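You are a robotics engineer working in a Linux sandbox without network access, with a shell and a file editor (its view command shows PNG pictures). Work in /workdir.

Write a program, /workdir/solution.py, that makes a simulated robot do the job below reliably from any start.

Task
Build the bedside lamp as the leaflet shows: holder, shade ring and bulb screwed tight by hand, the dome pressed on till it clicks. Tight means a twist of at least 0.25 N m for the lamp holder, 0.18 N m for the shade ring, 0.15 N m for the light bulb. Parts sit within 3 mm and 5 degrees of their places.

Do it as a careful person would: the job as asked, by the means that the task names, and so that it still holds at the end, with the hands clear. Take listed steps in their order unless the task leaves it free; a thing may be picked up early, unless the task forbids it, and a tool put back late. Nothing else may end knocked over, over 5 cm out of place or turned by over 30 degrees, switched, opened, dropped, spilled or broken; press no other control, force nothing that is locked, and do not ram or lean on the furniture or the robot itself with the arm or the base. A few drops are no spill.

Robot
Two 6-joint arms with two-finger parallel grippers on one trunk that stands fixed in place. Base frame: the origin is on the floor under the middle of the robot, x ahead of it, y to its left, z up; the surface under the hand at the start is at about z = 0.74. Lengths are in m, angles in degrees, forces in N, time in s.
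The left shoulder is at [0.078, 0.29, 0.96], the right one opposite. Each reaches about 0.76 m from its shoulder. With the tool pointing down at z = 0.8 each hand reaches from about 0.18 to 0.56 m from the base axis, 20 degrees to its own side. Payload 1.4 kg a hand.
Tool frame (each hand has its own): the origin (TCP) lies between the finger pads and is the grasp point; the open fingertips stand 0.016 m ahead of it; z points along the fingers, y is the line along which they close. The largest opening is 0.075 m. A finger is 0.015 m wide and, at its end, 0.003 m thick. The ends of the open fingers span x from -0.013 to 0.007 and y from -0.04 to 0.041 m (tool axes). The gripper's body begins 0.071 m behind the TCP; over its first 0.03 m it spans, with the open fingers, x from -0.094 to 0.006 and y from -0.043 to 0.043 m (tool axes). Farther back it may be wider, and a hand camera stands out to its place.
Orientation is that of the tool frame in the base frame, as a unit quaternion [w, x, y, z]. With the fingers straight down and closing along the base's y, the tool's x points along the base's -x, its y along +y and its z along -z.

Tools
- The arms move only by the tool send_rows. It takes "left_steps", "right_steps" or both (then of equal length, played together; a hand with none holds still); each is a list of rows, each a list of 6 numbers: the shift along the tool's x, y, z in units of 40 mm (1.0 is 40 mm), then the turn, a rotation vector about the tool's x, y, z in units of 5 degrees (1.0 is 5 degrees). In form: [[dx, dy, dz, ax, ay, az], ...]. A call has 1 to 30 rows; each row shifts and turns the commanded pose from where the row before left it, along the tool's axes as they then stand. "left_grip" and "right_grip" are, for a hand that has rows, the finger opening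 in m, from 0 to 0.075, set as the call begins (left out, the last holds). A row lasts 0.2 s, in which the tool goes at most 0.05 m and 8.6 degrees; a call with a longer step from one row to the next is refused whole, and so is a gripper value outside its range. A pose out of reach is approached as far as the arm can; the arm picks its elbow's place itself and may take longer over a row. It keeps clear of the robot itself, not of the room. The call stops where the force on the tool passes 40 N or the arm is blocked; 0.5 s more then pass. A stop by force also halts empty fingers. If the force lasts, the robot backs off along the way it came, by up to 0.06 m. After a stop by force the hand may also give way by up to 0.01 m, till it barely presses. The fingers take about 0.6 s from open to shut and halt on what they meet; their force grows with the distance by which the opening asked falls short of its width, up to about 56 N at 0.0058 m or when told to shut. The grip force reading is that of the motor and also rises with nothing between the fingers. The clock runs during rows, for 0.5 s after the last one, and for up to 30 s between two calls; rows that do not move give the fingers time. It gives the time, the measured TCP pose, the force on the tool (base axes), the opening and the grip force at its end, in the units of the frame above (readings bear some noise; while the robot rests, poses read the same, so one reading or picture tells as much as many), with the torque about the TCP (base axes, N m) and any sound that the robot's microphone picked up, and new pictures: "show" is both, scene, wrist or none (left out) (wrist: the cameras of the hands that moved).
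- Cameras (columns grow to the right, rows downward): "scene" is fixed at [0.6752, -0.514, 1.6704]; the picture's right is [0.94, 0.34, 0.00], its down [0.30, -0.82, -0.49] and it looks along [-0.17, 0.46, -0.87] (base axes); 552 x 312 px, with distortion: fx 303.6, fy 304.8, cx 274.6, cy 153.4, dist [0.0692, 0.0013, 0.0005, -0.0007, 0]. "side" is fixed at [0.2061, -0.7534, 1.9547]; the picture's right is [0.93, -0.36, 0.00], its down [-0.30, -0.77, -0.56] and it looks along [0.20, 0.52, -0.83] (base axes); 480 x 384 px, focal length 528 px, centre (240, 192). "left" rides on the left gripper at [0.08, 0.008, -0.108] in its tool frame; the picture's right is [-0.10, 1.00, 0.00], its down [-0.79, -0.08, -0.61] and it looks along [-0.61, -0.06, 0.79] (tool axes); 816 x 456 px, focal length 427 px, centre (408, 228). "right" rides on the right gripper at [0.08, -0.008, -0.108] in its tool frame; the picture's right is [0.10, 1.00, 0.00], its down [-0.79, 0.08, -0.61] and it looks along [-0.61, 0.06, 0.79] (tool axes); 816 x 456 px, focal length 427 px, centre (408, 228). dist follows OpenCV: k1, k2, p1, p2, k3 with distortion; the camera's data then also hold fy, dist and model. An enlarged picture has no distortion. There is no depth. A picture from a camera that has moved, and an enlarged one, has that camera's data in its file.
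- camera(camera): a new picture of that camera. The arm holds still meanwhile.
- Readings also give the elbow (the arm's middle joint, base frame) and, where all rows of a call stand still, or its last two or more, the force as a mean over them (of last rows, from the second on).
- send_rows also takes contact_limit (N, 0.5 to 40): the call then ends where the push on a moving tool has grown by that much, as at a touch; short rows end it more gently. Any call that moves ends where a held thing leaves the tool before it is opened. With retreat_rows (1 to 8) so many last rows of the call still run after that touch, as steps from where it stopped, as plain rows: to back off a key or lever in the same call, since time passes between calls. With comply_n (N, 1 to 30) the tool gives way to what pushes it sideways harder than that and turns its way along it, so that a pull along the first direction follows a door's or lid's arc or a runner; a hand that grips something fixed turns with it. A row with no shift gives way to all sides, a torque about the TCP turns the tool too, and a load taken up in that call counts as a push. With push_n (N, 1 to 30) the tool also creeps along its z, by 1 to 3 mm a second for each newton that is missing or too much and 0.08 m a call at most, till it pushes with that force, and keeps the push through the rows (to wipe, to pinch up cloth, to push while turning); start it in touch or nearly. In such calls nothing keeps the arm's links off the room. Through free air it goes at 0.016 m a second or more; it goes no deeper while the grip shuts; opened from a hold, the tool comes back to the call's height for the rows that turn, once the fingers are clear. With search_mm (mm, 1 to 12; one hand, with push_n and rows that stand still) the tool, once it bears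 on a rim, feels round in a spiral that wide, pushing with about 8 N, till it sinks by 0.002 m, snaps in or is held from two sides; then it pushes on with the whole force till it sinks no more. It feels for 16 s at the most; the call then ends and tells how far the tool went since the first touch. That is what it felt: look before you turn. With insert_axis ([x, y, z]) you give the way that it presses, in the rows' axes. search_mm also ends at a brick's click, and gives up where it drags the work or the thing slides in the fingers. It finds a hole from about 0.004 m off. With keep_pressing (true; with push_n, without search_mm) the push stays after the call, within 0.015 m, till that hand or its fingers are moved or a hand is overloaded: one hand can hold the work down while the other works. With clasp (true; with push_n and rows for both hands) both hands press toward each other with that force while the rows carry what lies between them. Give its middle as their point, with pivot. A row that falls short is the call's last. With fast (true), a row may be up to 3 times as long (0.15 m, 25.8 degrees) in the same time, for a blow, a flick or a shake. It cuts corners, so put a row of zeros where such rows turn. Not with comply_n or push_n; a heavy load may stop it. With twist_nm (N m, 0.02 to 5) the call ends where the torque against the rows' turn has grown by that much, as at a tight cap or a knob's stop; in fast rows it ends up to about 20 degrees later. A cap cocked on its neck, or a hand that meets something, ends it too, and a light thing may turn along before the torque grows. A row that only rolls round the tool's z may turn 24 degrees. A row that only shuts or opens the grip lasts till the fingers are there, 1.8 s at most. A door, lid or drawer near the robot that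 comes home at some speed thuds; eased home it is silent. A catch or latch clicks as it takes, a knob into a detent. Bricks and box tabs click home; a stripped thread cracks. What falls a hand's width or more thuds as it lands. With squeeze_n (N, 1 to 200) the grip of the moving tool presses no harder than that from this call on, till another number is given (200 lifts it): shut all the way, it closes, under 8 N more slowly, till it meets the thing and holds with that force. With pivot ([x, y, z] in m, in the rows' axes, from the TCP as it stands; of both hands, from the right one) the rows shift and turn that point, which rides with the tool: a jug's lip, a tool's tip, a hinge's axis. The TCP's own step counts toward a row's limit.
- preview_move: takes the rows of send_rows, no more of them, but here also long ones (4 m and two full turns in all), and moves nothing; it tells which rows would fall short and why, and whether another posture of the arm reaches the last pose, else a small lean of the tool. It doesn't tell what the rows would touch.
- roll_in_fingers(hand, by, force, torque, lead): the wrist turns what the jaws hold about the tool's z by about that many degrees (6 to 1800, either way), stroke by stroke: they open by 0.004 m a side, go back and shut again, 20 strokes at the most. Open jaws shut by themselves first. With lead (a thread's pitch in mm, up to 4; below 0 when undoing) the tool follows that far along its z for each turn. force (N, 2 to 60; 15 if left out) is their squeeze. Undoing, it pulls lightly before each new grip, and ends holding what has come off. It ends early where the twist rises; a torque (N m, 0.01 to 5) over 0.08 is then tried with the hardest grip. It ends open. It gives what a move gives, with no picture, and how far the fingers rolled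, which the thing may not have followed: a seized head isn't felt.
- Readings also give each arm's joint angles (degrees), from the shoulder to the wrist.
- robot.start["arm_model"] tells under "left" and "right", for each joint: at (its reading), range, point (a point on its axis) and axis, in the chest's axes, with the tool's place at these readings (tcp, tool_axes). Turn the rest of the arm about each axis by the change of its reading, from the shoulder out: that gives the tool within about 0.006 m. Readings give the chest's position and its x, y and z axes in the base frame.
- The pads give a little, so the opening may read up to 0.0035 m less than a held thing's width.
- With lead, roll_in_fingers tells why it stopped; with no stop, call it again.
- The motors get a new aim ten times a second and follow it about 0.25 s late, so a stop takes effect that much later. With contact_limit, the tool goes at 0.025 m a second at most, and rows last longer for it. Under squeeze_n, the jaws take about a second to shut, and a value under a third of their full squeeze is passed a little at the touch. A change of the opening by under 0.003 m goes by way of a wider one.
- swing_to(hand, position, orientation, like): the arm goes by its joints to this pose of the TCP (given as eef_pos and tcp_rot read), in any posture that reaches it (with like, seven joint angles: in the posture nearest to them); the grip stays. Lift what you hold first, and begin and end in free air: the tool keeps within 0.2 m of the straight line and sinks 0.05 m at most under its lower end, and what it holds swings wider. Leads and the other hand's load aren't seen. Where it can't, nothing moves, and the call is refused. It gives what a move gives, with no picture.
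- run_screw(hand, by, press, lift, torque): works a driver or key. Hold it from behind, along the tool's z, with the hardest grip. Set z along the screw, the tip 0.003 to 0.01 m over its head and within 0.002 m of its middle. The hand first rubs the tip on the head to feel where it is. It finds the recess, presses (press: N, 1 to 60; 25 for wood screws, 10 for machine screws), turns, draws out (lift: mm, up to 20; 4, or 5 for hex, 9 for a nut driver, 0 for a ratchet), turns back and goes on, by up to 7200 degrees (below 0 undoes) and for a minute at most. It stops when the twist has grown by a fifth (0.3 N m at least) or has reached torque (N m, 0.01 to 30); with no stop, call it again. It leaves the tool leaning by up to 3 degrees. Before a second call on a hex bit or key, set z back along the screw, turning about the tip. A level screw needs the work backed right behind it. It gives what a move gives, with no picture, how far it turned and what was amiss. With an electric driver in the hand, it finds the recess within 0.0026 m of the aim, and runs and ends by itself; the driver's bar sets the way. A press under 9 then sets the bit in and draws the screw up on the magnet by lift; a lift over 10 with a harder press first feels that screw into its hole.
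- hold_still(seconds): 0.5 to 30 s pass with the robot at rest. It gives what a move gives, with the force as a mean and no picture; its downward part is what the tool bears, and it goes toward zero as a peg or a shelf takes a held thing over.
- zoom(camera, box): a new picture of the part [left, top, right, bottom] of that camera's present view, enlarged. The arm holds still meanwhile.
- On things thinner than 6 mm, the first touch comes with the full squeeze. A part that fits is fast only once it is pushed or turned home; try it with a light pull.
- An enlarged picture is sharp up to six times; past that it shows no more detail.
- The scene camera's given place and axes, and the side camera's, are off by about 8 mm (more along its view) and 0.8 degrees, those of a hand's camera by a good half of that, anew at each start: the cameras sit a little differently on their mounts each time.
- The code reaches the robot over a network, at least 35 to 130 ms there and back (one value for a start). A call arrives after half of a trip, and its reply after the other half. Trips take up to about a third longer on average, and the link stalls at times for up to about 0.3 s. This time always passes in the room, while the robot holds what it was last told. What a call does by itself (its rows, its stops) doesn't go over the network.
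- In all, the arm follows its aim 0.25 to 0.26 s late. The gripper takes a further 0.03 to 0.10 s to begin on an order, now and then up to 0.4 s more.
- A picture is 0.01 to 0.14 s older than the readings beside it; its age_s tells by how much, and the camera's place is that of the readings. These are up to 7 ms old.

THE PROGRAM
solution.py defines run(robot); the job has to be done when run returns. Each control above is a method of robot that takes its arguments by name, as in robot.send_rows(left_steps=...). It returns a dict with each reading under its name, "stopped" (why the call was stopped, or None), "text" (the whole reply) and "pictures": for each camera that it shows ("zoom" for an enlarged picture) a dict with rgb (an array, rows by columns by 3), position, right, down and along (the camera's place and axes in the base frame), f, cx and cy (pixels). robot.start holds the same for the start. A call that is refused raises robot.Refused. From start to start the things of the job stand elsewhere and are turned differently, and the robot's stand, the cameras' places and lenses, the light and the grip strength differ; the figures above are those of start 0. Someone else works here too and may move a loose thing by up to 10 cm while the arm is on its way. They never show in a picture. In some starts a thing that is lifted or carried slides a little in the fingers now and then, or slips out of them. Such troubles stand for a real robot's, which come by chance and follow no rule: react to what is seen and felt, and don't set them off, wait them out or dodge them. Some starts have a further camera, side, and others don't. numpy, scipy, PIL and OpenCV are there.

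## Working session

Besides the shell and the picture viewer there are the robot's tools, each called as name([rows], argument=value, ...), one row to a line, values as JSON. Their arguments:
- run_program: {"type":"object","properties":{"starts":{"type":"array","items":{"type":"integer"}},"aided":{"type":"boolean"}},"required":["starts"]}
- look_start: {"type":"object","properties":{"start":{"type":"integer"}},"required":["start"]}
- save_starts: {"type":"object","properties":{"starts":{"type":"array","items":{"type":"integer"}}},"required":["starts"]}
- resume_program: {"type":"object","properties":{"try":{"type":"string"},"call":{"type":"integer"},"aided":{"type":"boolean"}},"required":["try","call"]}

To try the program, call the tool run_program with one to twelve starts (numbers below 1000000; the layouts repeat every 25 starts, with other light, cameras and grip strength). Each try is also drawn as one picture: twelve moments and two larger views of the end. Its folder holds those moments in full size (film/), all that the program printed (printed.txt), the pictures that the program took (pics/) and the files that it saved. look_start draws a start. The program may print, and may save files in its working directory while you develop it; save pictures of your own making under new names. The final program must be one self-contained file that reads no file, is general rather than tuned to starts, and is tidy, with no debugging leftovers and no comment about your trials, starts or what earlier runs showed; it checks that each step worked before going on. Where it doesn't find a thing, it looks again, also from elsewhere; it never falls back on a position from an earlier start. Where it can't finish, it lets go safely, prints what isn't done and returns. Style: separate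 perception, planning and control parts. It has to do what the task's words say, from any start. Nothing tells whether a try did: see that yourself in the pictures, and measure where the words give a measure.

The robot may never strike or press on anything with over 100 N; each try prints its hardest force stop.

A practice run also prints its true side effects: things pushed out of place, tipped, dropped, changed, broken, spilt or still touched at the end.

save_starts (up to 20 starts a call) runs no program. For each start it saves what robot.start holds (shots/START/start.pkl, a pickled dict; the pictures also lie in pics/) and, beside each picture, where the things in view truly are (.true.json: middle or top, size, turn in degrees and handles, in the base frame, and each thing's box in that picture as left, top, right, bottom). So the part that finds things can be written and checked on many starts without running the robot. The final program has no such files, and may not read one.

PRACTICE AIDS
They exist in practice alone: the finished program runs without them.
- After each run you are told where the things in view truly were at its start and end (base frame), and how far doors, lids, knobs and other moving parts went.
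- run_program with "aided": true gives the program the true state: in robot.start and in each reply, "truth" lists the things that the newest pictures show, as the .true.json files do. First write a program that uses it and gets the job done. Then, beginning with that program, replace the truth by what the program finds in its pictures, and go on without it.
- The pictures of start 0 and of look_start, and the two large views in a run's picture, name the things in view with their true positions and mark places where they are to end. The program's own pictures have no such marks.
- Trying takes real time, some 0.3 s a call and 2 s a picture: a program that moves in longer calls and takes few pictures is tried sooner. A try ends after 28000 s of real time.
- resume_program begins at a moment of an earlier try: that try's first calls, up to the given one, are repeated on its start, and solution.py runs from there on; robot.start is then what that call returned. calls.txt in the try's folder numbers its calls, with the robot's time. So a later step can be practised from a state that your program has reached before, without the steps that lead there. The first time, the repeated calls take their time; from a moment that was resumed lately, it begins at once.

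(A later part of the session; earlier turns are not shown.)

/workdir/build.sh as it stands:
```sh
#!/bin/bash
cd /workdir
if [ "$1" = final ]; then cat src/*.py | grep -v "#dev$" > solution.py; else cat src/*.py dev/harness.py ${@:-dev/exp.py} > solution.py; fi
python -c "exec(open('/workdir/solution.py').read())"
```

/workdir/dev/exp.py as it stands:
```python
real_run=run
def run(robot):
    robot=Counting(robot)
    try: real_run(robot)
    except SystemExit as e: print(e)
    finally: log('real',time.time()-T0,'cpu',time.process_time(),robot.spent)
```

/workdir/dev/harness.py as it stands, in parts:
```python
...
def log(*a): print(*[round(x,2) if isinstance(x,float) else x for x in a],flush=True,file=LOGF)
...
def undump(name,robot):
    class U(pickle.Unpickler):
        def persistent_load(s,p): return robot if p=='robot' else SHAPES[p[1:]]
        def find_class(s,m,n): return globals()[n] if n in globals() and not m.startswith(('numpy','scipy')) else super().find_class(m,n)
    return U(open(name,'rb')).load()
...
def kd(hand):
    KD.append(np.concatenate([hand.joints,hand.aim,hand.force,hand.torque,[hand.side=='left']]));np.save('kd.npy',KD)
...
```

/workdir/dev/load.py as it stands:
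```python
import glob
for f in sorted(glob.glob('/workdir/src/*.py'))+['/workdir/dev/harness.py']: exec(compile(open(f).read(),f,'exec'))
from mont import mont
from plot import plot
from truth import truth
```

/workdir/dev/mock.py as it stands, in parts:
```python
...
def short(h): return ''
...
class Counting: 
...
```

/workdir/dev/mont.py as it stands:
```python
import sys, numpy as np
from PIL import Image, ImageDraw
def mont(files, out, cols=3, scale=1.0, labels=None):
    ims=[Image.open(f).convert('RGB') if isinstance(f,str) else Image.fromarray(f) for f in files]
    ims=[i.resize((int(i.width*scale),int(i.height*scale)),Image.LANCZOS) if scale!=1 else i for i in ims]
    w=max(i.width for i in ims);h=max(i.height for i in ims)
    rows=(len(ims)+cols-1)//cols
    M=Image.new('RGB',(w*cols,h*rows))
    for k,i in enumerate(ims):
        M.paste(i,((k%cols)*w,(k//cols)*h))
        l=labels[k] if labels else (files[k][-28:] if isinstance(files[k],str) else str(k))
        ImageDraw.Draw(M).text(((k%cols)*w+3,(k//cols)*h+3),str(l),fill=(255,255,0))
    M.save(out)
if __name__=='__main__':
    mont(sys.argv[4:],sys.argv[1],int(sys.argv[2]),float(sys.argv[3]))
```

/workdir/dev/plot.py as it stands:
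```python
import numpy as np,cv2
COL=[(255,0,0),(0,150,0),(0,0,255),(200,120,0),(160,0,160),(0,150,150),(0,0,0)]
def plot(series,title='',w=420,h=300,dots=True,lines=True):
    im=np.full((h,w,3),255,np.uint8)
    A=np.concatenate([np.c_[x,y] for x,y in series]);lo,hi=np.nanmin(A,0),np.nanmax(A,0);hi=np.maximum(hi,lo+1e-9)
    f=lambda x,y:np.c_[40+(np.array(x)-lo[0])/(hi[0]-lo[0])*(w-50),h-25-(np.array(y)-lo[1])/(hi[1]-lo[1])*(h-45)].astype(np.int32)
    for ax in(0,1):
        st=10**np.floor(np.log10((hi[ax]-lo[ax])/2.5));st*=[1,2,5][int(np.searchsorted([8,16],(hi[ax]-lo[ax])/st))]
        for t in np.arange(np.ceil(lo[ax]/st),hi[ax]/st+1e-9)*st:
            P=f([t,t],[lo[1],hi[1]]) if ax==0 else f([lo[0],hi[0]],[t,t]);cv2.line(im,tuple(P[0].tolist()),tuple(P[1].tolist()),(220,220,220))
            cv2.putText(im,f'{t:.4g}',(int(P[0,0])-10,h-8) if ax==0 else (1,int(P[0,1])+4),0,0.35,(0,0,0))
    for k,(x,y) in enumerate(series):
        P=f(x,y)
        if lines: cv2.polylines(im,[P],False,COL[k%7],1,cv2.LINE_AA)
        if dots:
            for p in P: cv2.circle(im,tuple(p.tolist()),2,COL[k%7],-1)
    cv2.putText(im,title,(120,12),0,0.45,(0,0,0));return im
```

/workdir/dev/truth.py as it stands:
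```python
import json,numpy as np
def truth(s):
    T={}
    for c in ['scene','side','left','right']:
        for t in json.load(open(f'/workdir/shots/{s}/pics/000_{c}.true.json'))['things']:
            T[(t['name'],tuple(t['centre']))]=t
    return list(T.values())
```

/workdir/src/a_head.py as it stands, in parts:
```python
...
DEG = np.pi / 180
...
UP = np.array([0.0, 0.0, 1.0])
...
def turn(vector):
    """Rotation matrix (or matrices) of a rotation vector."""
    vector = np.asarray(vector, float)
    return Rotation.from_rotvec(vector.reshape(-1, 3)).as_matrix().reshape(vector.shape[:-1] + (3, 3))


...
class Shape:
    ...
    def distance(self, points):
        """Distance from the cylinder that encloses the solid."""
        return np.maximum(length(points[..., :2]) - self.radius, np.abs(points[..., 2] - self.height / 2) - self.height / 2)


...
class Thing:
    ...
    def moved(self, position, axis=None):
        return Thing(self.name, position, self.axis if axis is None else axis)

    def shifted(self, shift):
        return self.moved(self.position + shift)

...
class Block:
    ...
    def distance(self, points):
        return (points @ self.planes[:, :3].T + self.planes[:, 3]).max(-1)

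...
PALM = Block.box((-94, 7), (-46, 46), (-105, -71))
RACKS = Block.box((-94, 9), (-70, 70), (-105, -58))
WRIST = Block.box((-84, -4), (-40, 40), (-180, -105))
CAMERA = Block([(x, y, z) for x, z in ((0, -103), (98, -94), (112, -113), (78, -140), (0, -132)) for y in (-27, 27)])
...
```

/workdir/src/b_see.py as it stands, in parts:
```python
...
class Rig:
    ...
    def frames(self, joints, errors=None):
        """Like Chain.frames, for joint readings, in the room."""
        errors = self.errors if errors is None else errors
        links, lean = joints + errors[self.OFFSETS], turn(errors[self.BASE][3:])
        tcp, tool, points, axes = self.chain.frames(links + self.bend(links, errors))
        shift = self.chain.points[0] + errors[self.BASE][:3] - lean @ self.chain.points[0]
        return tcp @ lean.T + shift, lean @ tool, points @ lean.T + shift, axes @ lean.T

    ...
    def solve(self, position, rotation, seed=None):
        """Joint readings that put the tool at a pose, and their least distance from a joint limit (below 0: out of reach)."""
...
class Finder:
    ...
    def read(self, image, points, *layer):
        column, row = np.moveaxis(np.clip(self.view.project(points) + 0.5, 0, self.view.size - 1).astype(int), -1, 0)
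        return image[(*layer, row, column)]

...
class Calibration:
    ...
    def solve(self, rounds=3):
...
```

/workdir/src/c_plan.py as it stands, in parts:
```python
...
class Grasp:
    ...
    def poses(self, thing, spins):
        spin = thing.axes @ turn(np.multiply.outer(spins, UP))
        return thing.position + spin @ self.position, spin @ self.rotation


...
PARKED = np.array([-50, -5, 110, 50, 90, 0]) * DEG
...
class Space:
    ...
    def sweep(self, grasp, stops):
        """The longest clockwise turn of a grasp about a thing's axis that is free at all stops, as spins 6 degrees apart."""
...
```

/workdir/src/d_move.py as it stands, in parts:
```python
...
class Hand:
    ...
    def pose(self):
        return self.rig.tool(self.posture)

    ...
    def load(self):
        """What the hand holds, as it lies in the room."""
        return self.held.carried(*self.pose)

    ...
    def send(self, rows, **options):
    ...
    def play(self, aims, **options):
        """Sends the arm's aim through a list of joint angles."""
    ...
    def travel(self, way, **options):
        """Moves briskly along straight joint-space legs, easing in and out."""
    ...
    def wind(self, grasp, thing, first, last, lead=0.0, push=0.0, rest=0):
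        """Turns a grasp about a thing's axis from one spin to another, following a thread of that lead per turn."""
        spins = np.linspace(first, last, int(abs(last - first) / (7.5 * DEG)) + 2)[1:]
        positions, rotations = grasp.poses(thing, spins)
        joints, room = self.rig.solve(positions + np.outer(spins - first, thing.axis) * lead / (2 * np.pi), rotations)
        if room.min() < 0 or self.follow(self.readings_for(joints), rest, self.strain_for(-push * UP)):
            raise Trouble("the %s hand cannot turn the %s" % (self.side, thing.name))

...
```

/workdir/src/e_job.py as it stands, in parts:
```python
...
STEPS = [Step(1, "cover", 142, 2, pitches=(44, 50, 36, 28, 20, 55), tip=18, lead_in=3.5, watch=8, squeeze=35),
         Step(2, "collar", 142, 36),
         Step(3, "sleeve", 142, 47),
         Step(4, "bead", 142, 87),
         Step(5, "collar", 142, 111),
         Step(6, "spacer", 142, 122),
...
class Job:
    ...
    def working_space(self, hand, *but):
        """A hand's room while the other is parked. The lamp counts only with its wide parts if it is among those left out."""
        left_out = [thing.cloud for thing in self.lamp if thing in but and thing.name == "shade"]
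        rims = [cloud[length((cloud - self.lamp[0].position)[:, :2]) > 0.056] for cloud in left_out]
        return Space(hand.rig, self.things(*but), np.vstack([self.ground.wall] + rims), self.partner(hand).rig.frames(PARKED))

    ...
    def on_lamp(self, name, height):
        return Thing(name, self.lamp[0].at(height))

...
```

```bash
cd /workdir && awk '/^REACH holder/{f=1} f' runs/043_start17/log.txt | cut -c1-330 | head -90
```

```text
REACH holder left cost 0.0 q [49.2 47.5 73.  22.4 89.5 -0. ] t 604.7
  refit holder [ 1.  -1.3 -1. ] 0.88 313
  refit holder [ 0.4 -0.5  0.2] 0.85 324
  at [ 0.7 -1.1  2.1] t 615.8 F [-1.6, 2.7, 0.8] M [-0.08, -0.04, 0.01] gap 0.0591 
  up [-2.3  2.5 30.1] strain [ 0.1 -0.3 -0.7 -0.6 -0.1  0.1] t 623.8 F [-1.3, 1.0, -2.6] M [0.0, -0.02, -0.05] gap 0.0357 
  inhand [-0.4 -0.6  0.2] [-0.  -0.1  0. ] sup 0.87 278 gap 35.7
MATE holder [ 42.9  40.6  61.3  68.8 119.1  83.8]
  inhand [0.  0.  0.1] [-0.1  0.2  0.1] sup 0.79 274 gap 35.7
    view own [-0.8 -7.  18.9] sup 0.79 274 0.85 184 tilt [0.2 0.9] => [-0.3 -6.7 18.5] +- [1.1 0.8 1.1] true [-1. -6. 17.]
  CREEP left [-0.1  0.   0.  -0.1  0.1  0.   0.2]
    view obs [ 0.1 -4.8 18.4] sup 0.69 139 0.68 601 tilt [-0.   0.9] => [ 0.1 -6.4 18.4] +- [0.2 0.3 0.2] true [ 0. -5. 17.]
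  settled 1.44 t 647.5 F [-0.8, -0.4, -1.5] M [-0.04, -0.01, 0.03] gap 0.0357 
  inhand [0. 0. 0.] [-0.   0.1  0. ] sup 0.79 273 gap 35.7
    view own [ 0.1 -0.8  5.8] sup 0.79 273 0.82 175 tilt [-0.8  0.8] => [ 0.7 -0.3  5.4] +- [0.4 0.3 0.3] true [0. 0. 4.]
    view obs [-0.9  1.8  5.7] sup 0.64 152 0.67 624 tilt [-0.6  0.5] => [-0.1 -0.8  6.1] +- [0.2 0.2 0.2] true [0. 0. 4.]
  sunk [-1.4 -0.1  0.2] t 653.6 F [-3.7, 3.2, 3.7] M [0.01, 0.08, 0.03] gap 0.0357 
  inhand [ 0.  -0.  -0.1] [-0.  0.  0.] sup 0.8 275 gap 35.7
    view own [-1.2  0.4  1. ] sup 0.8 275 0.87 180 tilt [ 0.3 -0. ] => [-1.3  0.3  0.7] +- [0.3 0.2 0.3] true [-1.  1. -1.]
    view obs [-1.8  2.3  0.8] sup 0.74 156 0.66 617 tilt [ 0.3 -0.5] => [-1.4  0.2  0.9] +- [0.2 0.2 0.2] true [-1.  1. -1.]
  inhand [ 0. -0. -0.] [-0.  0.  0.] sup 0.8 274 gap 35.7
    view own [-1.1  0.4  1.1] sup 0.8 274 0.87 177 tilt [ 0.2 -0.2] => [-1.3  0.3  1.3] +- [0.8 0.6 0.8] true [-1.  1.  0.]
    view obs [-1.9  3.1  0.7] sup 0.77 161 0.7 610 tilt [ 0.4 -0.5] => [-1.4  0.2  1.3] +- [0.2 0.3 0.2] true [-1.  1.  0.]
  settled 1.14 t 660.0 F [1.8, -2.0, -0.8] M [0.0, 0.0, -0.05] gap 0.0357 
  inhand [-0.  0.  0.] [-0.  0.  0.] sup 0.79 275 gap 35.7
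    view own [ 1.  -0.5  2.7] sup 0.79 275 0.87 171 tilt [-0.7  0.4] => [ 0.7 -0.6  2.9] +- [0.2 0.2 0.2] true [1. 0. 1.]
    view obs [0.2 2.  2.4] sup 0.72 154 0.69 603 tilt [-0.5  0.3] => [ 0.6 -0.6  2.9] +- [0.2 0.2 0.2] true [1. 0. 1.]
  sunk [-0.4 -1.2 -3.2] t 666.1 F [-5.1, 3.5, 1.0] M [-0.21, -0.14, 0.05] gap 0.0357 
  inhand [ 0.1 -0.   0.1] [ 0.1  0.2 -0. ] sup 0.78 275 gap 35.7
    view own [ 0.3 -0.6 -2.9] sup 0.78 275 0.89 174 tilt [-0.1  0.5] => [-0.2 -1.  -2.9] +- [0.2 0.2 0.2] true [ 0.  0. -4.]
    view obs [-0.3  1.2 -3.1] sup 0.79 160 0.66 608 tilt [0.1 0.1] => [-0.1 -0.9 -2.8] +- [0.2 0.2 0.2] true [ 0.  0. -4.]
  down [-0.1 -0.4  2.1] t 668.1 F [-5.4, 5.0, 1.2] M [-0.3, -0.13, -0.07] gap 0.0357  holder [445.  30. 878.] tilt 0 yaw -59.0
  drop -1.0
  CREEP left [ 0.2  0.4  0.  -0.4  0.5  0.5  0.6]
  stroke 174 z 135.1 1 4 1 -1 3 2 -2 3 1 -3 -3 [-2.8 -3.8  1.5] t 692.5 holder [445.  30. 877.] tilt 0 yaw 132.0
REACH holder left cost 0.0 q [ 44.1  45.6  46.7  82.8 119.4  98.9] t 709.6
  refit holder [-1.7 -0.6  2. ] 0.78 327
  refit holder [0.9 1.  0.1] 0.81 314
  at [0.2 0.6 0.7] t 716.4 F [3.6, -4.6, 0.2] M [0.01, -0.02, -0.02] gap 0.0592 
  stroke 192 z 136.4 -3 1 0 4 1 0 1 0 0 -1 -1 -2 [ 15.1 -16.5   3. ] t 734.2 holder [459.  11. 877.] tilt 2 yaw -52.0
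  refit holder [-1.8  0.1  0.7] 0.3 273
TROUBLE holder the holder is not where it was t 744.0 676.5 ['build:2188', 'perform:2156', 'screw:2101', 'close_in:1804', 'refit:1728']
  lamp [-0.6 -1.  -0.3] 0.91 137
  lamp [ 1.   0.7 -0.9] 0.81 303
  lamp [-0.3  0.9 -1.3] 0.75 378
  lamp [-0.2  1.2 -0.2] 0.62 466
  lamp [-0.7 -1.4 -1.2] 0.79 456
  lamp [ 1.2  0.3 -1. ] 0.71 486
  lamp [-0.7 -0.7  0.1] 0.89 303
  lamp [-1.3  0.  -0.2] 0.82 369
  lamp [ 0.6 -0.3 -0.4] 0.74 561
  lamp [-0.7 -0.5 -0.2] 0.89 194
  lamp [ 0.2  0.6 -0.4] 0.9 259
  height holder None 0.91 137
  height holder None 0.84 275
  height holder (array([-0. , -0.4,  5.7]), np.float64(0.93), 44) 0.84 328
  height holder (array([-0.2, -1. ,  5.5]), np.float64(0.9), 136) 0.81 304
  height holder None 0.81 416
  height holder (array([ 0.1, -0.3,  5.7]), np.float64(0.9), 90) 0.83 378
  height holder None 0.89 302
  height holder (array([ 0.4, -0.4,  5.9]), np.float64(0.88), 43) 0.92 303
  height holder (array([0.4, 0.3, 5.7]), np.float64(0.82), 154) 0.89 394
  height holder None 0.89 196
  height holder None 0.93 232
  height holder (array([ 1.4, -1.4,  5.6]), np.float64(0.81), 281) 0.68 320
  height holder (array([-0.2,  2.3,  5.4]), np.float64(0.81), 285) 0.75 310
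  CREEP right [ 0.1  0.1  0.  -0.2  0.   0.   0. ]
  CREEP left [-0.1 -0.1  0.  -0.2  0.   0.   0. ]
credit [('ring', 0.87), ('stand', 0.91), ('bulb', 0.82), ('dome', 0.99), ('shade', 0.65)]
STOCK missing [] ring[-0.2  7.   0. ] stand[1.2 8.4 0. ] bulb[1.5 7.  0. ] dome[ 0.9 11.5  0. ] shade[-2.1  8.4  0. ] foot[-19.  -15.1   0. ] cover[ 144.  -103.1    2. ] collar[-129.   -52.1   36. ] sleeve[   0.  -267.1   47. ] bead[247.  -43.1  87. ] collar[-129.   -52.1  111. ] spacer[106.   71.9 122. ] holder[ 11.  128.9 137.
  CREEP right [-0.1  0.   0.   0.2  0.   0.   0.1]
REACH holder left cost 0.0 q [ 45.6  46.4  42.3  79.8 119.8  86.9] t 861.5
  refit holder [ 3.5  0.9 -1.1] 0.76 313
  refit holder [-0.   0.3  0.4] 0.81 329
  at [-0.2  0.5 -0.2] t 868.8 F [1.8, -2.3, -1.2] M [0.05, -0.03, 0.05] gap 0.0589 
  stroke 174 z 136.3 -3 0 1 -1 -2 -1 3 -2 -1 -1 -12 [ 23.9 -21.1  11.1] t 885.8 holder [477.  -8. 877.] tilt 3 yaw -75.0
  refit holder [-0.7 -1.6 -1.1] 0.26 340
TROUBLE holder the holder is not where it was t 894.4 849.0 ['build:2188', 'perform:2156', 'screw:2101', 'close_in:1804', 'refit:1728']
  lamp [ 0.   0.2 -1. ] 0.75 456
  lamp [ 1.4 -0.7 -0.9] 0.69 750
  lamp [-1.3  1.5 -0.6] 0.85 328
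  lamp [-2.3 -2.8  0. ] 0.63 395
  lamp [ 1.   2.3 -0.2] 0.84 116
  lamp [ 1.4  0.1 -0.6] 0.87 285
  lamp [-1.9 -0.8 -0. ] 0.93 98
  lamp [-0.4 -1.  -0.1] 0.87 61
  lamp [-0.4  1.5  0.1] 0.82 532
  lamp [ 1.2  0.5 -1.3] 0.81 570
  lamp [-0.8 -0.8  0.1] 0.76 552
  lamp [ 0.3 -0.1  0.1] 0.91 235
  height holder (array([-0. , -0.3,  5. ]), np.float64(0.87), 90) 0.84 358
```

```bash
cd /workdir && ls runs/043_start17 | grep -v -E "^v[0-9]+" ; grep -n "" runs/043_start17/calls.txt | sed -n 455,500p | cut -c1-260; awk '/^REACH holder/{f=1} f' runs/043_start17/log.txt | grep -E "stroke|tw |REACH|  at |TEXT|refit|gap" | cut -c1-300 | tail -42
```

```text
calls.txt
film
film.png
job1.pkl
job2.pkl
job3.pkl
job4.pkl
job5.pkl
kd.npy
log.txt
pics
printed.txt
solution.py
455:455 826.1 s zoom
456:456 833.1 s send_rows
457:457 834.5 s send_rows
458:458 834.6 s zoom
459:459 841.2 s send_rows
460:460 847.9 s send_rows
461:461 849.0 s send_rows
462:462 849.1 s zoom
463:463 849.2 s zoom
464:464 849.3 s zoom
465:465 849.3 s zoom
466:466 849.4 s zoom
467:467 849.5 s zoom
468:468 849.5 s zoom
469:469 849.6 s zoom
470:470 849.7 s zoom
471:471 860.1 s send_rows
472:472 861.5 s send_rows
473:473 861.6 s camera
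474:474 864.6 s send_rows
475:475 864.6 s camera
476:476 866.3 s send_rows
477:477 867.6 s send_rows
478:478 868.8 s send_rows
479:479 871.4 s send_rows
480:480 872.4 s send_rows
481:481 873.5 s send_rows
482:482 874.7 s send_rows
483:483 875.9 s send_rows
484:484 877.1 s send_rows
485:485 878.2 s send_rows
486:486 879.6 s send_rows
487:487 880.8 s send_rows
488:488 882.1 s send_rows
489:489 883.3 s send_rows
490:490 884.6 s send_rows
491:491 885.8 s send_rows
492:492 885.9 s camera
493:493 887.3 s send_rows
494:494 888.2 s send_rows
495:495 894.4 s send_rows
496:496 894.5 s camera
497:497 895.4 s send_rows
498:498 898.6 s send_rows
499:499 899.4 s send_rows
500:500 906.0 s send_rows
  refit holder [ 2.8  0.7 -0.4] 0.76 324
  refit holder [ 0.9 -0.2  0.1] 0.79 333
  at [ 0.   0.1 -0.9] t 1188.7 F [2.9, -3.1, 0.1] M [0.0, 0.06, -0.04] gap 0.0588 
  stroke 156 z 135.2 -1 -3 -4 -2 0 4 -2 2 -4 3 [-0.2 -4.5  0.3] t 1205.7 holder [472.  -4. 875.] tilt 0 yaw -16.0
  refit holder [ 0.6 -1.4  1.5] 0.76 338
  at [ 17.  -14.5   3.5] t 1216.6 F [-2.7, 5.5, 1.5] M [-0.62, -0.65, 0.02] gap 0.0592 
  stroke 156 z 136.1 -2 0 -2 0 3 1 0 3 0 -9 [ 55.4 -34.6  26.5] t 1233.9 holder [512. -13. 875.] tilt 2 yaw -161.0
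  TEXT 1235.9 stopped in row 1 (left hand): the force on the tool passed its limit at 40 N (the readings are from after the stop); the commanded pose is now the measured onestopped in row 1 (left hand): the force on the tool passed its limit at 40 N (the readings are from after the stop); the comman
  TEXT 1237.3 stopped in row 2 (left hand): the arm was blocked; the commanded pose is now the measured onestopped in row 2 (left hand): the arm was blocked; the commanded pose is now the measured one
  TEXT 1238.1 stopped in row 1 (left hand): the held thing left the tool; the commanded pose is now the measured onestopped in row 1 (left hand): the held thing left the tool; the commanded pose is now the measured one
  refit holder [-0.3  0.6  2.5] 0.3 255
TROUBLE holder the holder is not where it was t 1244.1 1166.9 ['build:2188', 'perform:2156', 'screw:2101', 'close_in:1804', 'refit:1728']
REACH holder left cost 0.6 q [ 45.4  48.7  42.1  62.1 124.7  56.7] t 1358.6
  refit holder [ 3.2 -1.  -1.3] 0.79 308
  refit holder [-0.2  0.5  0.6] 0.82 312
  at [-2.1  2.1 -4.5] t 1370.0 F [1.1, -1.4, 1.0] M [-0.02, 0.06, -0.07] gap 0.0587 stops so far: 2, the hardest at 40 N
    tw -404 0.06 [-1.1 -1.2 -1.1] [ 0.   0.  -0.   0.   0.5 -0.1] t 1379.5 F [-5.2, 2.9, -0.1] M [-0.09, -0.12, 0.14] gap 0.0357 stops so far: 2, the hardest at 40 N foot [514. -19. 740.] tilt 0 yaw -88.0; holder [514. -19. 874.] tilt 0 yaw 146.0
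    tw -455 0.07 [ 0.6 -2.7  0. ] [-0.1  0.4 -0.7  1.5 -0.1 -2.4] t 1383.9 F [-4.5, 0.3, 1.2] M [0.11, 0.2, 0.15] gap 0.0356 stops so far: 2, the hardest at 40 N foot [514. -19. 740.] tilt 0 yaw -88.0; holder [514. -19. 874.] tilt 0 yaw 97.0
  stroke 126 z 134.0 5 -1 -1 6 0 -3 1 7 0 -2 [ 6.5 -6.5  7.3] t 1386.0 holder [514. -19. 874.] tilt 0 yaw 91.0
  refit holder [ 0.4 -0.9  0.5] 0.89 307
  at [ 2.6 -1.5  0.1] t 1395.5 F [-2.2, 1.8, -1.0] M [-0.01, 0.07, -0.02] gap 0.0586 stops so far: 2, the hardest at 40 N
  stroke 126 z 134.0 1 2 -1 2 0 1 4 1 [ 14.5 -12.9  22.9] t 1410.5 holder [514. -19. 874.] tilt 0 yaw -28.0
  refit holder [-0.1 -0.1  0.1] 0.82 308
  at [-0.4 -0.1  0.1] t 1424.4 F [-1.0, 1.5, -0.6] M [0.01, 0.07, 0.0] gap 0.0592 stops so far: 2, the hardest at 40 N
  stroke 126 z 133.6 -1 3 0 1 1 4 0 0 [ 13.9 -10.6  21.5] t 1438.1 holder [514. -19. 873.] tilt 0 yaw -150.0
  refit holder [ 0.5  0.1 -0.1] 0.83 313
  at [-0.4  0.5 -0.7] t 1446.4 F [0.5, 0.2, 1.4] M [-0.01, 0.05, -0.05] gap 0.0593 stops so far: 2, the hardest at 40 N
  stroke 125 z 132.9 -4 1 1 -2 2 -2 0 1 1 3 -1 2 2 -1 [ 14.  -11.8  22.7] t 1464.0 holder [514. -19. 873.] tilt 0 yaw 88.0
  refit holder [-0.2  0.   0. ] 0.82 309
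  at [-0.5  0.4  0.3] t 1475.7 F [-1.8, 2.2, -0.5] M [0.03, -0.05, 0.03] gap 0.059 stops so far: 2, the hardest at 40 N
    tw -417 0.06 [-1.4 -0.7 -1.2] [-0.1  0.1 -0.1 -0.1  0.   0.1] t 1490.5 F [-5.2, 3.1, 0.0] M [0.18, -0.09, 0.14] gap 0.0359 stops so far: 2, the hardest at 40 N foot [514. -19. 740.] tilt 0 yaw -88.0; holder [514. -19. 872.] tilt 0 yaw 8.0
  stroke 126 z 132.4 0 -1 4 -2 -1 0 3 2 6 -2 3 4 0 2 -8 [ 26.6 -21.5  39.4] t 1497.2 holder [514. -19. 872.] tilt 0 yaw -33.0
  TEXT 1499.2 stopped in row 1 (left hand): the force on the tool passed its limit at 40 N (the readings are from after the stop); the commanded pose is now the measured onestopped in row 1 (left hand): the force on the tool passed its limit at 40 N (the readings are from after the stop); the comman
  refit holder [-0.2  1.8  1.3] 0.71 313
  at [0.4 3.4 5.9] t 1515.8 F [-2.9, 1.8, -1.0] M [-0.01, -0.05, 0.04] gap 0.0466 stops so far: 3, the hardest at 40 N
    tw -436 0.06 [-31.9  14.1   3.4] [-0.6  2.4 -1.4 -6.1 -0.8 -1.2] t 1529.5 F [-7.7, 3.0, -5.8] M [0.08, -0.27, 0.14] gap 0.0357 stops so far: 3, the hardest at 40 N foot [480.  -4. 738.] tilt 4 yaw -149.0; holder [486.  -5. 873.] tilt 4 yaw -128.0
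    tw -439 0.06 [-32.   15.6   3.4] [-0.6  3.  -2.6 -5.2 -1.4 -2.2] t 1530.5 F [-10.2, 4.0, -5.3] M [0.16, -0.13, 0.14] gap 0.0357 stops so far: 3, the hardest at 40 N foot [481.  -3. 738.] tilt 4 yaw -150.0; holder [486.  -4. 873.] tilt 4 yaw -130.0
    tw -442 0.08 [-29.3  14.9   4.3] [-0.4  2.6 -1.9 -5.2 -1.1 -2.4] t 1531.4 F [-10.5, 3.8, -6.0] M [0.14, -0.12, 0.16] gap 0.0355 stops so far: 3, the hardest at 40 N foot [482.  -2. 738.] tilt 4 yaw -152.0; holder [488.  -4. 873.] tilt 4 yaw -132.0
    tw -462 0.07 [-6.8 11.3 25.7] [ 0.   4.5 -2.2 -1.2 -2.  -2.1] t 1534.9 F [-7.8, 4.2, -2.3] M [0.06, -0.44, 0.15] gap 0.035 stops so far: 3, the hardest at 40 N foot [488.   7. 739.] tilt 3 yaw -165.0; holder [492.   5. 873.] tilt 3 yaw -148.0
  stroke 126 z 133.2 -3 -2 3 -1 3 5 4 6 6 8 -4 -2 7 [-6.8 11.3 25.7] t 1534.9 holder [491.   5. 873.] tilt 3 yaw -148.0
  refit holder [-0.4  1.1 -2.1] 0.29 301
TROUBLE holder the holder is not where it was t 1542.4 1345.8 ['build:2188', 'perform:2156', 'screw:2101', 'close_in:1804', 'refit:1728']
```

```bash
cd /workdir && export OMP_NUM_THREADS=1 && cat > /tmp/t.py <<'E'
exec(open('/workdir/dev/load.py').read())
for j in (1,2):
    job=undump(f'/workdir/runs/043_start17/job{j}.pkl',None)
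    h=job.hands[0]
    print(h.rig.chain.limits/DEG, h.rig.errors[:6]/DEG)
    print('joints',h.joints/DEG,'aim',h.aim/DEG,'sag',h.sag/DEG)
    step=STEPS[6];part=job.lamp[-1]
    stops=[part,job.on_lamp(step.name,step.seat)]
    sp=job.working_space(h,*job.lamp);spins=sp.sweep(h.grasp,stops)
    q,room=h.rig.solve(*h.grasp.poses(part,spins))
    print(np.c_[spins/DEG,q/DEG,room/DEG][::2]);print(q[-1]/DEG)
E
python /tmp/t.py
```

```text
[[-148.  -88.    2.  -88.    2. -118.]
 [ 173.  118.  175.   88.  178.  118.]] [-0.  -0.3  0.2  6.8  0.   0.3]
joints [ 43.   48.4  49.8  79.  116.5 104.5] aim [ 42.1  50.1  48.4  83.5 118.2 104.5] sag [-0.6  0.3 -0.5  3.4  2.2 -0.3]
[[-300.    42.6   48.6   49.2   82.5  118.9  104.     5.5]
 [-312.    42.7   42.3   60.    71.2  119.7   90.5   16.8]
 [-324.    42.6   37.    69.1   60.5  119.    76.6   27.5]
 [-336.    42.2   32.4   76.7   50.8  116.9   62.7   37.2]
 [-348.    41.4   28.6   83.    42.5  113.3   49.2   45.5]
 [-360.    40.5   25.7   87.8   35.8  108.6   36.3   52.2]
 [-372.    39.2   23.6   91.3   30.9  102.9   23.9   57.1]
 [-384.    37.9   22.3   93.4   28.    96.5   11.9   60. ]
 [-396.    36.4   21.9   94.1   26.9   89.8    0.2   61.1]
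 [-408.    34.9   22.3   93.5   27.8   83.1  -11.5   60.2]
 [-420.    33.5   23.5   91.5   30.6   76.7  -23.5   57.4]
 [-432.    32.3   25.5   88.1   35.3   70.9  -35.9   52.7]
 [-444.    31.3   28.4   83.4   41.9   66.1  -48.9   46.1]
 [-456.    30.5   32.2   77.2   50.2   62.4  -62.5   37.8]
 [-468.    30.1   36.7   69.7   59.8   60.2  -76.4   28.2]
 [-480.    30.    42.1   60.7   70.5   59.5  -90.4   17.5]
 [-492.    30.1   48.3   50.    81.8   60.2 -104.1    6.2]]
[  30.1   48.3   50.    81.8   60.2 -104.1]
[[-148.  -88.    2.  -88.    2. -118.]
 [ 173.  118.  175.   88.  178.  118.]] [-0.  -0.3  0.1  6.8 -0.   0.3]
joints [ 44.2  52.7  42.4  78.4 119.5  92. ] aim [ 44.4  54.   41.1  80.8 120.4  92.5] sag [-0.  -0.  -0.5  1.3  0.2 -0. ]
[[-312.    43.9   52.6   41.8   79.8  119.7   91.9    8.2]
 [-324.    43.9   45.3   55.    67.   119.2   78.    21. ]
 [-336.    43.5   39.7   64.8   56.1  117.2   64.2   31.9]
 [-348.    42.9   35.4   72.3   46.9  113.8   50.7   41.1]
 [-360.    42.    32.1   78.1   39.6  109.2   37.8   48.4]
 [-372.    40.8   29.7   82.2   34.2  103.7   25.4   53.8]
 [-384.    39.5   28.3   84.7   30.9   97.4   13.4   57.1]
 [-396.    38.2   27.7   85.7   29.5   90.7    1.7   58.5]
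 [-408.    36.8   28.    85.2   30.2   84.1   -9.9   57.8]
 [-420.    35.4   29.2   83.2   32.8   77.6  -21.7   55.2]
 [-432.    34.3   31.2   79.7   37.5   71.8  -34.    50.5]
 [-444.    33.3   34.2   74.5   44.1   66.8  -46.8   43.9]
 [-456.    32.6   38.2   67.6   52.7   63.   -60.2   35.3]
 [-468.    32.1   43.3   58.6   63.1   60.5  -74.1   24.9]
 [-480.    31.9   50.    46.8   75.3   59.5  -88.1   12.7]]
[ 31.9  54.2  39.   82.3  59.6 -95. ]
```

```bash
cd /workdir && export OMP_NUM_THREADS=1 && cat > /tmp/t.py <<'E'
exec(open('/workdir/dev/load.py').read())
for j in (5,):
    job=undump(f'/workdir/runs/043_start17/job{j}.pkl',None)
    h=job.hands[0]
    print(h.rig.errors[:6]/DEG, h.rig.errors[12:18]/DEG)
    print('joints',h.joints/DEG,'aim',h.aim/DEG,'sag',h.sag/DEG)
    step=STEPS[6];part=job.lamp[-1]
    stops=[part,job.on_lamp(step.name,step.seat)]
    sp=job.working_space(h,*job.lamp);spins=sp.sweep(h.grasp,stops)
    q,room=h.rig.solve(*h.grasp.poses(part,spins))
    print(np.c_[spins/DEG,q/DEG,room/DEG][::2]);print(q[-1]/DEG)
print(np.load('/workdir/runs/043_start17/kd.npy')[:,:12]/DEG)
E
python /tmp/t.py; tail -5 runs/043_start17/log.txt | cut -c1-300
```

```text
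[-0.  -0.3  0.1  6.9 -0.1  0.3] [0.  1.1 0.5 3.3 5.3 0. ]
joints [ 44.6  49.8  42.8  60.8 126.6  62.8] aim [ 44.4  54.1  44.9  58.  127.3  62.5] sag [-0.4  2.8  2.8 -3.6 -0.  -0.7]
[[-336.    43.9   52.6   45.7   57.1  126.5   61.9   30.9]
 [-348.    43.    44.4   61.3   41.6  121.7   47.5   46.4]
 [-360.    41.7   39.2   71.    30.6  115.2   34.2   57.4]
 [-372.    40.    35.8   77.3   23.2  107.5   22.2   64.8]
 [-384.    38.1   33.9   80.9   18.8   98.9   10.9   69.2]
 [-396.    36.1   33.3   82.1   17.4   89.9    0.    70.6]
 [-408.    34.1   33.9   81.    18.7   80.9  -10.8   69.3]
 [-420.    32.2   35.8   77.5   22.8   72.3  -22.1   65.2]
 [-432.    30.5   39.1   71.3   30.1   64.5  -34.2   57.9]
 [-444.    29.2   44.3   61.7   41.    58.   -47.5   47. ]
 [-456.    28.3   52.4   46.4   56.5   53.1  -62.    31.5]]
[ 28.3  52.4  46.4  56.5  53.1 -62. ]
[[ 33.2  41.5  62.4  52.5  64.8 -53.9  32.4  43.3  61.1  54.   63.4 -56.2]
 [ 34.8  31.5  87.4  11.4  83.6  -7.5  34.4  32.9  86.5  12.3  83.5  -8.1]
 [ 27.6  48.3  56.   47.3  51.  -58.7  27.1  50.2  54.4  49.7  50.3 -61.7]
 [ 32.8  36.6  75.9  24.5  74.7 -19.6  32.3  38.1  75.1  25.3  74.1 -20. ]
 [ 30.5  38.1  69.4  40.   62.5 -37.   29.4  42.   67.1  34.6  61.  -38.8]
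 [ 30.2  38.8  68.2  41.7  61.5 -39.3  29.1  43.3  64.7  35.6  59.3 -42.1]
 [ 29.6  40.7  64.8  44.7  59.6 -42.5  28.8  44.8  62.1  38.6  57.7 -45.5]
 [ 27.8  55.6  33.1  70.4  52.9 -67.5  27.4  61.6  30.   70.   50.1 -70.2]]
  stroke 126 z 133.2 -3 -2 3 -1 3 5 4 6 6 8 -4 -2 7 [-6.8 11.3 25.7] t 1534.9 holder [491.   5. 873.] tilt 3 yaw -148.0
  refit holder [-0.4  1.1 -2.1] 0.29 301
TROUBLE holder the holder is not where it was t 1542.4 1345.8 ['build:2188', 'perform:2156', 'screw:2101', 'close_in:1804', 'refit:1728']
RECOUNT left [-2.9  1.3  4.2 -2.3 -3.9 -2.1]
real 1630.99 cpu 143.16 {'send_rows': array([ 606. , 1274.8]), 'zoom': array([87. , 48.9]), 'camera': array([183. , 117.7])}
```

```bash
cd /workdir && cat > dev/exp_wind.py <<'E'
def run(robot):
    robot=Counting(robot)
    job=Job(robot)
    for j in (1,5):
        old=undump(f'/workdir/runs/043_start17/job{j}.pkl',None)
        h=job.hands[0];h.rig.errors=old.hands[0].rig.errors.copy();grasp=old.hands[0].grasp
        step=STEPS[6];part=old.lamp[-1]
        if j==1: part=part.shifted(np.array([0,0,0.0]))
        spins=old.working_space(old.hands[0],*old.lamp).sweep(grasp,[part,old.on_lamp(step.name,step.seat)])
        rot=turn(UP*25*DEG);base=h.rig.base*[1,1,0]
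        part=part.moved(base+rot@(part.position-base));spins=spins+25*DEG
        job.hands[1].travel([PARKED])
        mid=spins[len(spins)//2]
        h.travel([h.rig.solve(*grasp.poses(part.shifted(UP*0.03),mid))[0]],rest=3)
        h.wind(grasp,part,mid,mid-DEG,rest=2)
        spin=mid-DEG
        end=spins[-1]-(6 if j==1 else 4)*DEG
        while spin>end+DEG:
            a=min(16*DEG,spin-end)
            try: h.wind(grasp,part,spin,spin-a)
            except Trouble as e: log(e);break
            spin-=a
            log(round(spin/DEG),'dev',(h.pose[0]-grasp.poses(part,spin)[0])*1000,'q',h.joints/DEG,'sag',h.sag/DEG,short(h))
        h.send(np.zeros((5,6)))
        log('rest','dev',(h.pose[0]-grasp.poses(part,spin)[0])*1000,'q',h.joints/DEG,'sag',h.sag/DEG,short(h))
        if j==1:
            for k in range(3):
                h.play(np.linspace(h.aim,h.aim+np.eye(6)[3]*1.5*DEG,4)[[1,2,3,3]]);log('more q4',h.joints/DEG,h.aim/DEG,short(h))
        h.wind(grasp,part,spin,mid,rest=2)
E
./build.sh dev/exp_wind.py
```

```text
(no output)
```

run_program(starts=[17], aided=true)

```text
start 17: the program ran to its end; ended at 44 s after 24 calls; force stops 0; side effects: none; picture: runs/044_start17/film.png
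truly, at the start (base frame, m): lamp foot middle [0.472, 0.025, 0.811], turned -54.0 degrees; foot cover middle [0.309, 0.113, 0.757], turned -48.0 degrees; brass collar middle [0.396, 0.31, 0.745], turned -121.0 degrees; wooden sleeve middle [0.453, 0.277, 0.76], turned 7.0 degrees; green bead middle [0.206, 0.053, 0.752], turned -143.0 degrees; brass collar middle [0.582, 0.062, 0.745], turned 102.0 degrees; dark spacer middle [0.347, -0.062, 0.745], turned -45.0 degrees; lamp shade middle [0.693, -0.076, 0.76], turned -64.0 degrees; lamp holder middle [0.442, -0.119, 0.762], turned -152.0 degrees; shade ring middle [0.533, -0.191, 0.748], turned 49.0 degrees; light bulb middle [0.534, -0.313, 0.778], turned -141.0 degrees; opal dome middle [0.721, -0.361, 0.778], turned -87.0 degrees; bulb stand middle [0.574, -0.296, 0.751], turned -50.0 degrees; leaflet middle [0.699, 0.229, 0.873], turned -46.0 degrees
truly, at the end (base frame, m): lamp foot middle [0.472, 0.025, 0.811], turned -54.0 degrees; foot cover middle [0.309, 0.113, 0.757], turned -48.0 degrees; brass collar middle [0.396, 0.31, 0.745], turned -121.0 degrees; wooden sleeve middle [0.453, 0.277, 0.76], turned 7.0 degrees; green bead middle [0.206, 0.053, 0.752], turned -143.0 degrees; brass collar middle [0.582, 0.062, 0.745], turned 102.0 degrees; dark spacer middle [0.347, -0.062, 0.745], turned -45.0 degrees; lamp shade middle [0.693, -0.076, 0.76], turned -64.0 degrees; lamp holder middle [0.442, -0.119, 0.762], turned -152.0 degrees; shade ring middle [0.533, -0.191, 0.748], turned 49.0 degrees; light bulb middle [0.534, -0.313, 0.778], turned -141.0 degrees; opal dome middle [0.721, -0.361, 0.778], turned -87.0 degrees; leaflet middle [0.699, 0.229, 0.873], turned -46.0 degrees
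```

```bash
cd /workdir && cut -c1-420 runs/044_start17/log.txt
```

```text
-388 dev [-2.5  0.8 -4.1] q [  9.3  23.1  93.3  28.7  81.1 -15.6] sag [-0.1 -0.1 -0.4  0.  -0.5 -0.9] t 12.3 F [-4.6, -0.4, -0.9] M [-0.01, -0.01, 0.04] gap 0.075 
-404 dev [-0.5  1.2 -3.4] q [  7.5  25.4  89.4  33.6  73.3 -31.2] sag [-0.  -0.1 -0.2  0.3 -0.8 -1.6] t 13.5 F [-4.8, 0.9, -1.0] M [0.03, -0.05, 0.04] gap 0.075 
-420 dev [ 0.6  1.6 -2.7] q [  6.1  29.1  83.2  41.9  66.6 -48.4] sag [ 0.  -0.1 -0.2  0.6 -0.6 -1.6] t 14.7 F [-4.0, -1.0, -0.8] M [0.06, -0.02, 0.02] gap 0.075 
-436 dev [ 1.3  1.1 -1.9] q [  5.2  34.3  74.4  53.3  62.  -66.6] sag [ 0.  -0.1 -0.1  0.7 -0.4 -1.6] t 15.8 F [-4.0, -0.2, -1.4] M [0.05, -0.05, 0.01] gap 0.075 
-452 dev [ 1.5 -0.1 -2.2] q [  5.   40.8  63.6  66.5  60.  -85. ] sag [-0.1  0.  -0.5  1.2 -0.2 -1.8] t 17.0 F [-5.3, -0.4, -1.1] M [0.07, -0.01, -0.02] gap 0.075 
-468 dev [20.4 -1.8 -5.2] q [   5.4   48.7   50.7   76.1   60.4 -103.3] sag [ 0.   0.3 -1.6  6.6  0.1 -1.7] t 18.2 F [-5.6, 0.3, -3.5] M [-0.04, -0.36, -0.02] gap 0.075 
-473 dev [44.9 -4.  -2. ] q [   5.5   50.9   46.1   75.    61.2 -110.1] sag [ 0.   1.  -2.3 12.7  0.1 -0.4] t 19.2 F [-9.6, 1.1, -4.1] M [-0.14, -0.7, 0.05] gap 0.075 
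rest dev [47.8 -4.  -1.9] q [   5.5   51.4   45.2   75.    61.4 -110.4] sag [ 0.   0.6 -1.4 12.6 -0.1 -0.1] t 20.8 F [-8.0, -0.1, -4.1] M [-0.11, -0.73, 0.05] gap 0.075 
more q4 [   5.6   51.9   46.2   75.7   61.4 -110.6] [   6.    53.4   42.9   90.2   62.  -111.1] t 22.1 F [0.7, -0.9, -1.9] M [-0.12, -0.71, -0.04] gap 0.075 
more q4 [   5.7   52.2   47.8   76.2   61.5 -110.5] [   6.    53.4   42.9   91.7   62.  -111.1] t 23.5 F [4.3, -1.4, -1.6] M [-0.08, -0.63, 0.02] gap 0.075 
more q4 [   5.7   51.7   49.1   76.3   61.5 -110.5] [   6.    53.4   42.9   93.2   62.  -111.1] t 24.9 F [0.2, 0.4, -2.5] M [-0.1, -0.69, 0.01] gap 0.075 
  CREEP left [0.  0.  0.  0.1 0.  0.1 0.2]
-388 dev [ 1.8  2.9 -1.8] q [  8.2  33.6  83.1  16.   79.  -13.8] sag [-0.   1.1 -3.2  4.1 -1.5 -1.7] t 36.5 F [-5.5, -0.4, -2.0] M [0.0, 0.0, 0.05] gap 0.075 
-404 dev [ 1.9  2.1 -1.7] q [  5.9  36.6  77.4  22.9  68.  -29.1] sag [-0.1  1.6 -4.2  5.1 -1.4 -2. ] t 37.6 F [-5.0, -0.8, -1.8] M [0.03, -0.03, 0.06] gap 0.075 
-420 dev [2.9 2.3 0.5] q [  4.   42.4  66.2  35.9  58.8 -46.5] sag [ 0.   2.6 -5.5  6.2 -1.  -2.2] t 38.8 F [-5.9, -0.5, -0.1] M [0.03, -0.05, 0.04] gap 0.075 
-435 dev [10.8  1.4  1.8] q [  3.   52.3  47.5  53.2  53.2 -63.8] sag [-0.   4.3 -8.8 10.1 -1.  -3.3] t 39.8 F [-5.4, -0.8, -1.4] M [0.04, -0.03, 0.0] gap 0.075 
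rest dev [-0.1  0.9 -0.5] q [  3.   53.1  46.   57.7  52.5 -66.7] sag [ 0.   3.5 -7.3  5.6 -0.3 -0.4] t 41.4 F [-7.1, 0.1, -1.2] M [0.05, -0.02, 0.07] gap 0.075 
```

```bash
cd /workdir && export OMP_NUM_THREADS=1 && cat > /tmp/t.py <<'E'
exec(open('/workdir/dev/load.py').read())
job=undump(f'/workdir/runs/043_start17/job1.pkl',None)
h=job.hands[0]
def info(q):
    tcp,tool,P,A=h.rig.frames(np.array(q)*DEG)
    fore=np.linspace(P[2],P[3],40);loc=(fore-tcp)@tool
    print(q,[(n,round(b.distance(loc).min()*1000),b.distance(loc).argmin()) for n,b in (('palm',PALM),('rack',RACKS),('wrist',WRIST),('cam',CAMERA))])
    return (P-tcp)@tool*1000
print(info([5.5,50.9,46.1,75,61.2,-110.1]))
info([5.4,48.7,50.7,76.1,60.4,-103.3]);info([43,48.4,49.8,79,116.5,104.5]);info([44.2,52.7,42.4,78.4,119.5,92]);info([5,40.8,63.6,66.5,60,-85]);info([44.1,45.6,46.7,82.8,119.4,98.9])
info([40,40,60,80,90,0]);info([40,40,60,0,90,0])
print((h.rig.chain.points-h.rig.chain.points[0])*1000,h.rig.chain.axes,h.rig.chain.rest/DEG)
E
python /tmp/t.py; grep -h "^REACH" runs/04[0-3]_start*/log.txt | sed 's/\[ */[/' | awk '{gsub(/[\[\]]/,""); if ($10>72) print $2,$3,$7,$8,$9,$10,$11,$12}' | sort -k6 -n | tail -40
```

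```text
[5.5, 50.9, 46.1, 75, 61.2, -110.1] [('palm', 111, np.int64(12)), ('rack', 109, np.int64(8)), ('wrist', 43, np.int64(24)), ('cam', 102, np.int64(26))]
[[-136.  -475.7  -30.4]
 [-147.4 -449.9  -66.1]
 [-151.1 -228.3 -209.6]
 [ -77.4   11.9 -231.2]
 [ -30.6   37.2 -166.3]
 [ -44.    -0.  -131. ]]
[5.4, 48.7, 50.7, 76.1, 60.4, -103.3] [('palm', 109, np.int64(14)), ('rack', 107, np.int64(10)), ('wrist', 42, np.int64(25)), ('cam', 98, np.int64(23))]
[43, 48.4, 49.8, 79, 116.5, 104.5] [('palm', 104, np.int64(14)), ('rack', 101, np.int64(11)), ('wrist', 40, np.int64(25)), ('cam', 95, np.int64(23))]
[44.2, 52.7, 42.4, 78.4, 119.5, 92] [('palm', 106, np.int64(16)), ('rack', 102, np.int64(12)), ('wrist', 40, np.int64(27)), ('cam', 90, np.int64(21))]
[5, 40.8, 63.6, 66.5, 60, -85] [('palm', 125, np.int64(39)), ('rack', 125, np.int64(39)), ('wrist', 50, np.int64(39)), ('cam', 106, np.int64(39))]
[44.1, 45.6, 46.7, 82.8, 119.4, 98.9] [('palm', 96, np.int64(16)), ('rack', 92, np.int64(13)), ('wrist', 35, np.int64(27)), ('cam', 85, np.int64(22))]
[40, 40, 60, 80, 90, 0] [('palm', 107, np.int64(15)), ('rack', 106, np.int64(14)), ('wrist', 45, np.int64(26)), ('cam', 72, np.int64(17))]
[40, 40, 60, 0, 90, 0] [('palm', 135, np.int64(39)), ('rack', 135, np.int64(39)), ('wrist', 60, np.int64(39)), ('cam', 112, np.int64(39))]
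[[   0.     0.     0. ]
 [  17.6   -9.5   40.9]
 [  62.3  -33.5  300. ]
 [ 283.9 -152.8  282.7]
 [ 319.1 -171.7  208.9]
 [ 284.2 -153.5  173.4]] [[ 0.   0.  -1. ]
 [ 0.5  0.9  0. ]
 [ 0.5  0.9  0. ]
 [ 0.5  0.9  0. ]
 [ 0.9 -0.5  0. ]
 [ 0.   0.   1. ]] [28.3 11.1 96.6 72.  89.3 28.1]
ring left 34.4 29.3 70.9 80.9 118.1 100.4
bulb left 34.2 25.6 67.6 81. 118.5 86.3
ring left 36.2 35.9 61. 81. 120.6 91.
ring left 33.9 29.8 69.8 81.1 118.5 100.
ring right 32. 37. 58.8 81.1 60.3 -87.6
holder left 37.1 35.6 62.4 81.2 121.8 89.6
holder right 22.7 36.6 60.5 81.3 59.4 -97.3
ring left 35.1 29.4 70.6 81.4 118.5 101.1
holder left 39.4 22.5 81.2 81.6 117.3 102.3
ring left 40. 22.2 81. 81.6 118.2 102.9
ring right 28.3 36.1 59.9 81.7 68.8 -91.5
ring right 37.8 41.8 49.1 81.7 77.3 -101.5
bulb left 36. 24.9 69. 81.8 121.9 81.6
holder left 36.3 30. 71.1 81.9 121.8 95.4
holder right 25. 36.3 61.6 81.9 59.6 -89.6
bulb right 27.2 33.5 55.7 82.2 59.6 -79.3
ring right 24.7 36.5 61.2 82.3 58.8 -90.3
ring left 37.2 35.4 61.8 82.5 122.1 89.7
ring right 16.8 35.3 60.7 82.5 79.7 -106.5
holder right 22.1 31.8 67.7 82.6 59.2 -105.8
ring left 26.7 28.8 71. 82.6 101.5 103.5
ring right 26.6 30.1 68.1 82.6 68.4 -106.5
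ring right 26.8 20.3 83.1 82.6 73.1 -105.9
bulb right 25.7 34.6 55.1 82.7 60.9 -79.5
holder right 27.6 38. 58.3 82.7 60. -92.3
ring left 39.1 37.4 58.9 82.7 120.7 94.7
holder left 44.1 45.6 46.7 82.8 119.4 98.9
ring left 34.8 36.7 56.9 82.8 100.6 103.4
bulb left 39.1 33. 56.1 83. 120.4 81.3
ring right 29.5 26.6 74.2 83.2 71.8 -103.
ring left 37.2 29.2 69.2 83.4 112.3 102.5
bulb right 28.3 35.6 52.7 83.8 60.8 -74.6
holder right 24.2 28.1 74.3 83.9 62.2 -103.3
bulb right 24. 22.5 72. 84.2 60.7 -96.8
holder right 18.5 28.2 74.5 84.3 61. -100.3
holder left 42. 31.5 68.1 84.5 121.4 102.1
bulb left 42.4 25.1 67.3 84.7 123.1 95.8
bead right 51.3 54.5 72. 84.8 50.7 -114.1
holder left 38.4 39.3 55.3 85. 119.5 87.
ring right 27.5 40.2 54.1 85.7 59.9 -85.7
```

```bash
cd /workdir && ls runs/044_start17/film | head -20; grep -n "" runs/044_start17/calls.txt | head -30
```

```text
00_0s.png
01_6s.png
02_6s.png
03_11s.png
04_17s.png
05_22s.png
06_22s.png
07_29s.png
08_35s.png
09_41s.png
10_41s.png
11_44s.png
1:1 5.7 s send_rows
2:2 9.4 s send_rows
3:3 10.8 s send_rows
4:4 12.3 s send_rows
5:5 13.5 s send_rows
6:6 14.7 s send_rows
7:7 15.8 s send_rows
8:8 17.0 s send_rows
9:9 18.2 s send_rows
10:10 19.2 s send_rows
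11:11 20.8 s send_rows
12:12 22.1 s send_rows
13:13 23.5 s send_rows
14:14 24.9 s send_rows
15:15 29.3 s send_rows
16:16 31.1 s send_rows
17:17 33.7 s send_rows
18:18 35.1 s send_rows
19:19 36.5 s send_rows
20:20 37.6 s send_rows
21:21 38.8 s send_rows
22:22 39.8 s send_rows
23:23 41.4 s send_rows
24:24 44.4 s send_rows
```

```bash
cd /workdir && rm -f view/a.png; python - <<'E'
from PIL import Image
print(Image.open('/workdir/runs/044_start17/film/05_22s.png').size)
E
python dev/mont.py view/a.png 2 1.2 runs/044_start17/film/04_17s.png runs/044_start17/film/05_22s.png
```

```text
(640, 400)
```

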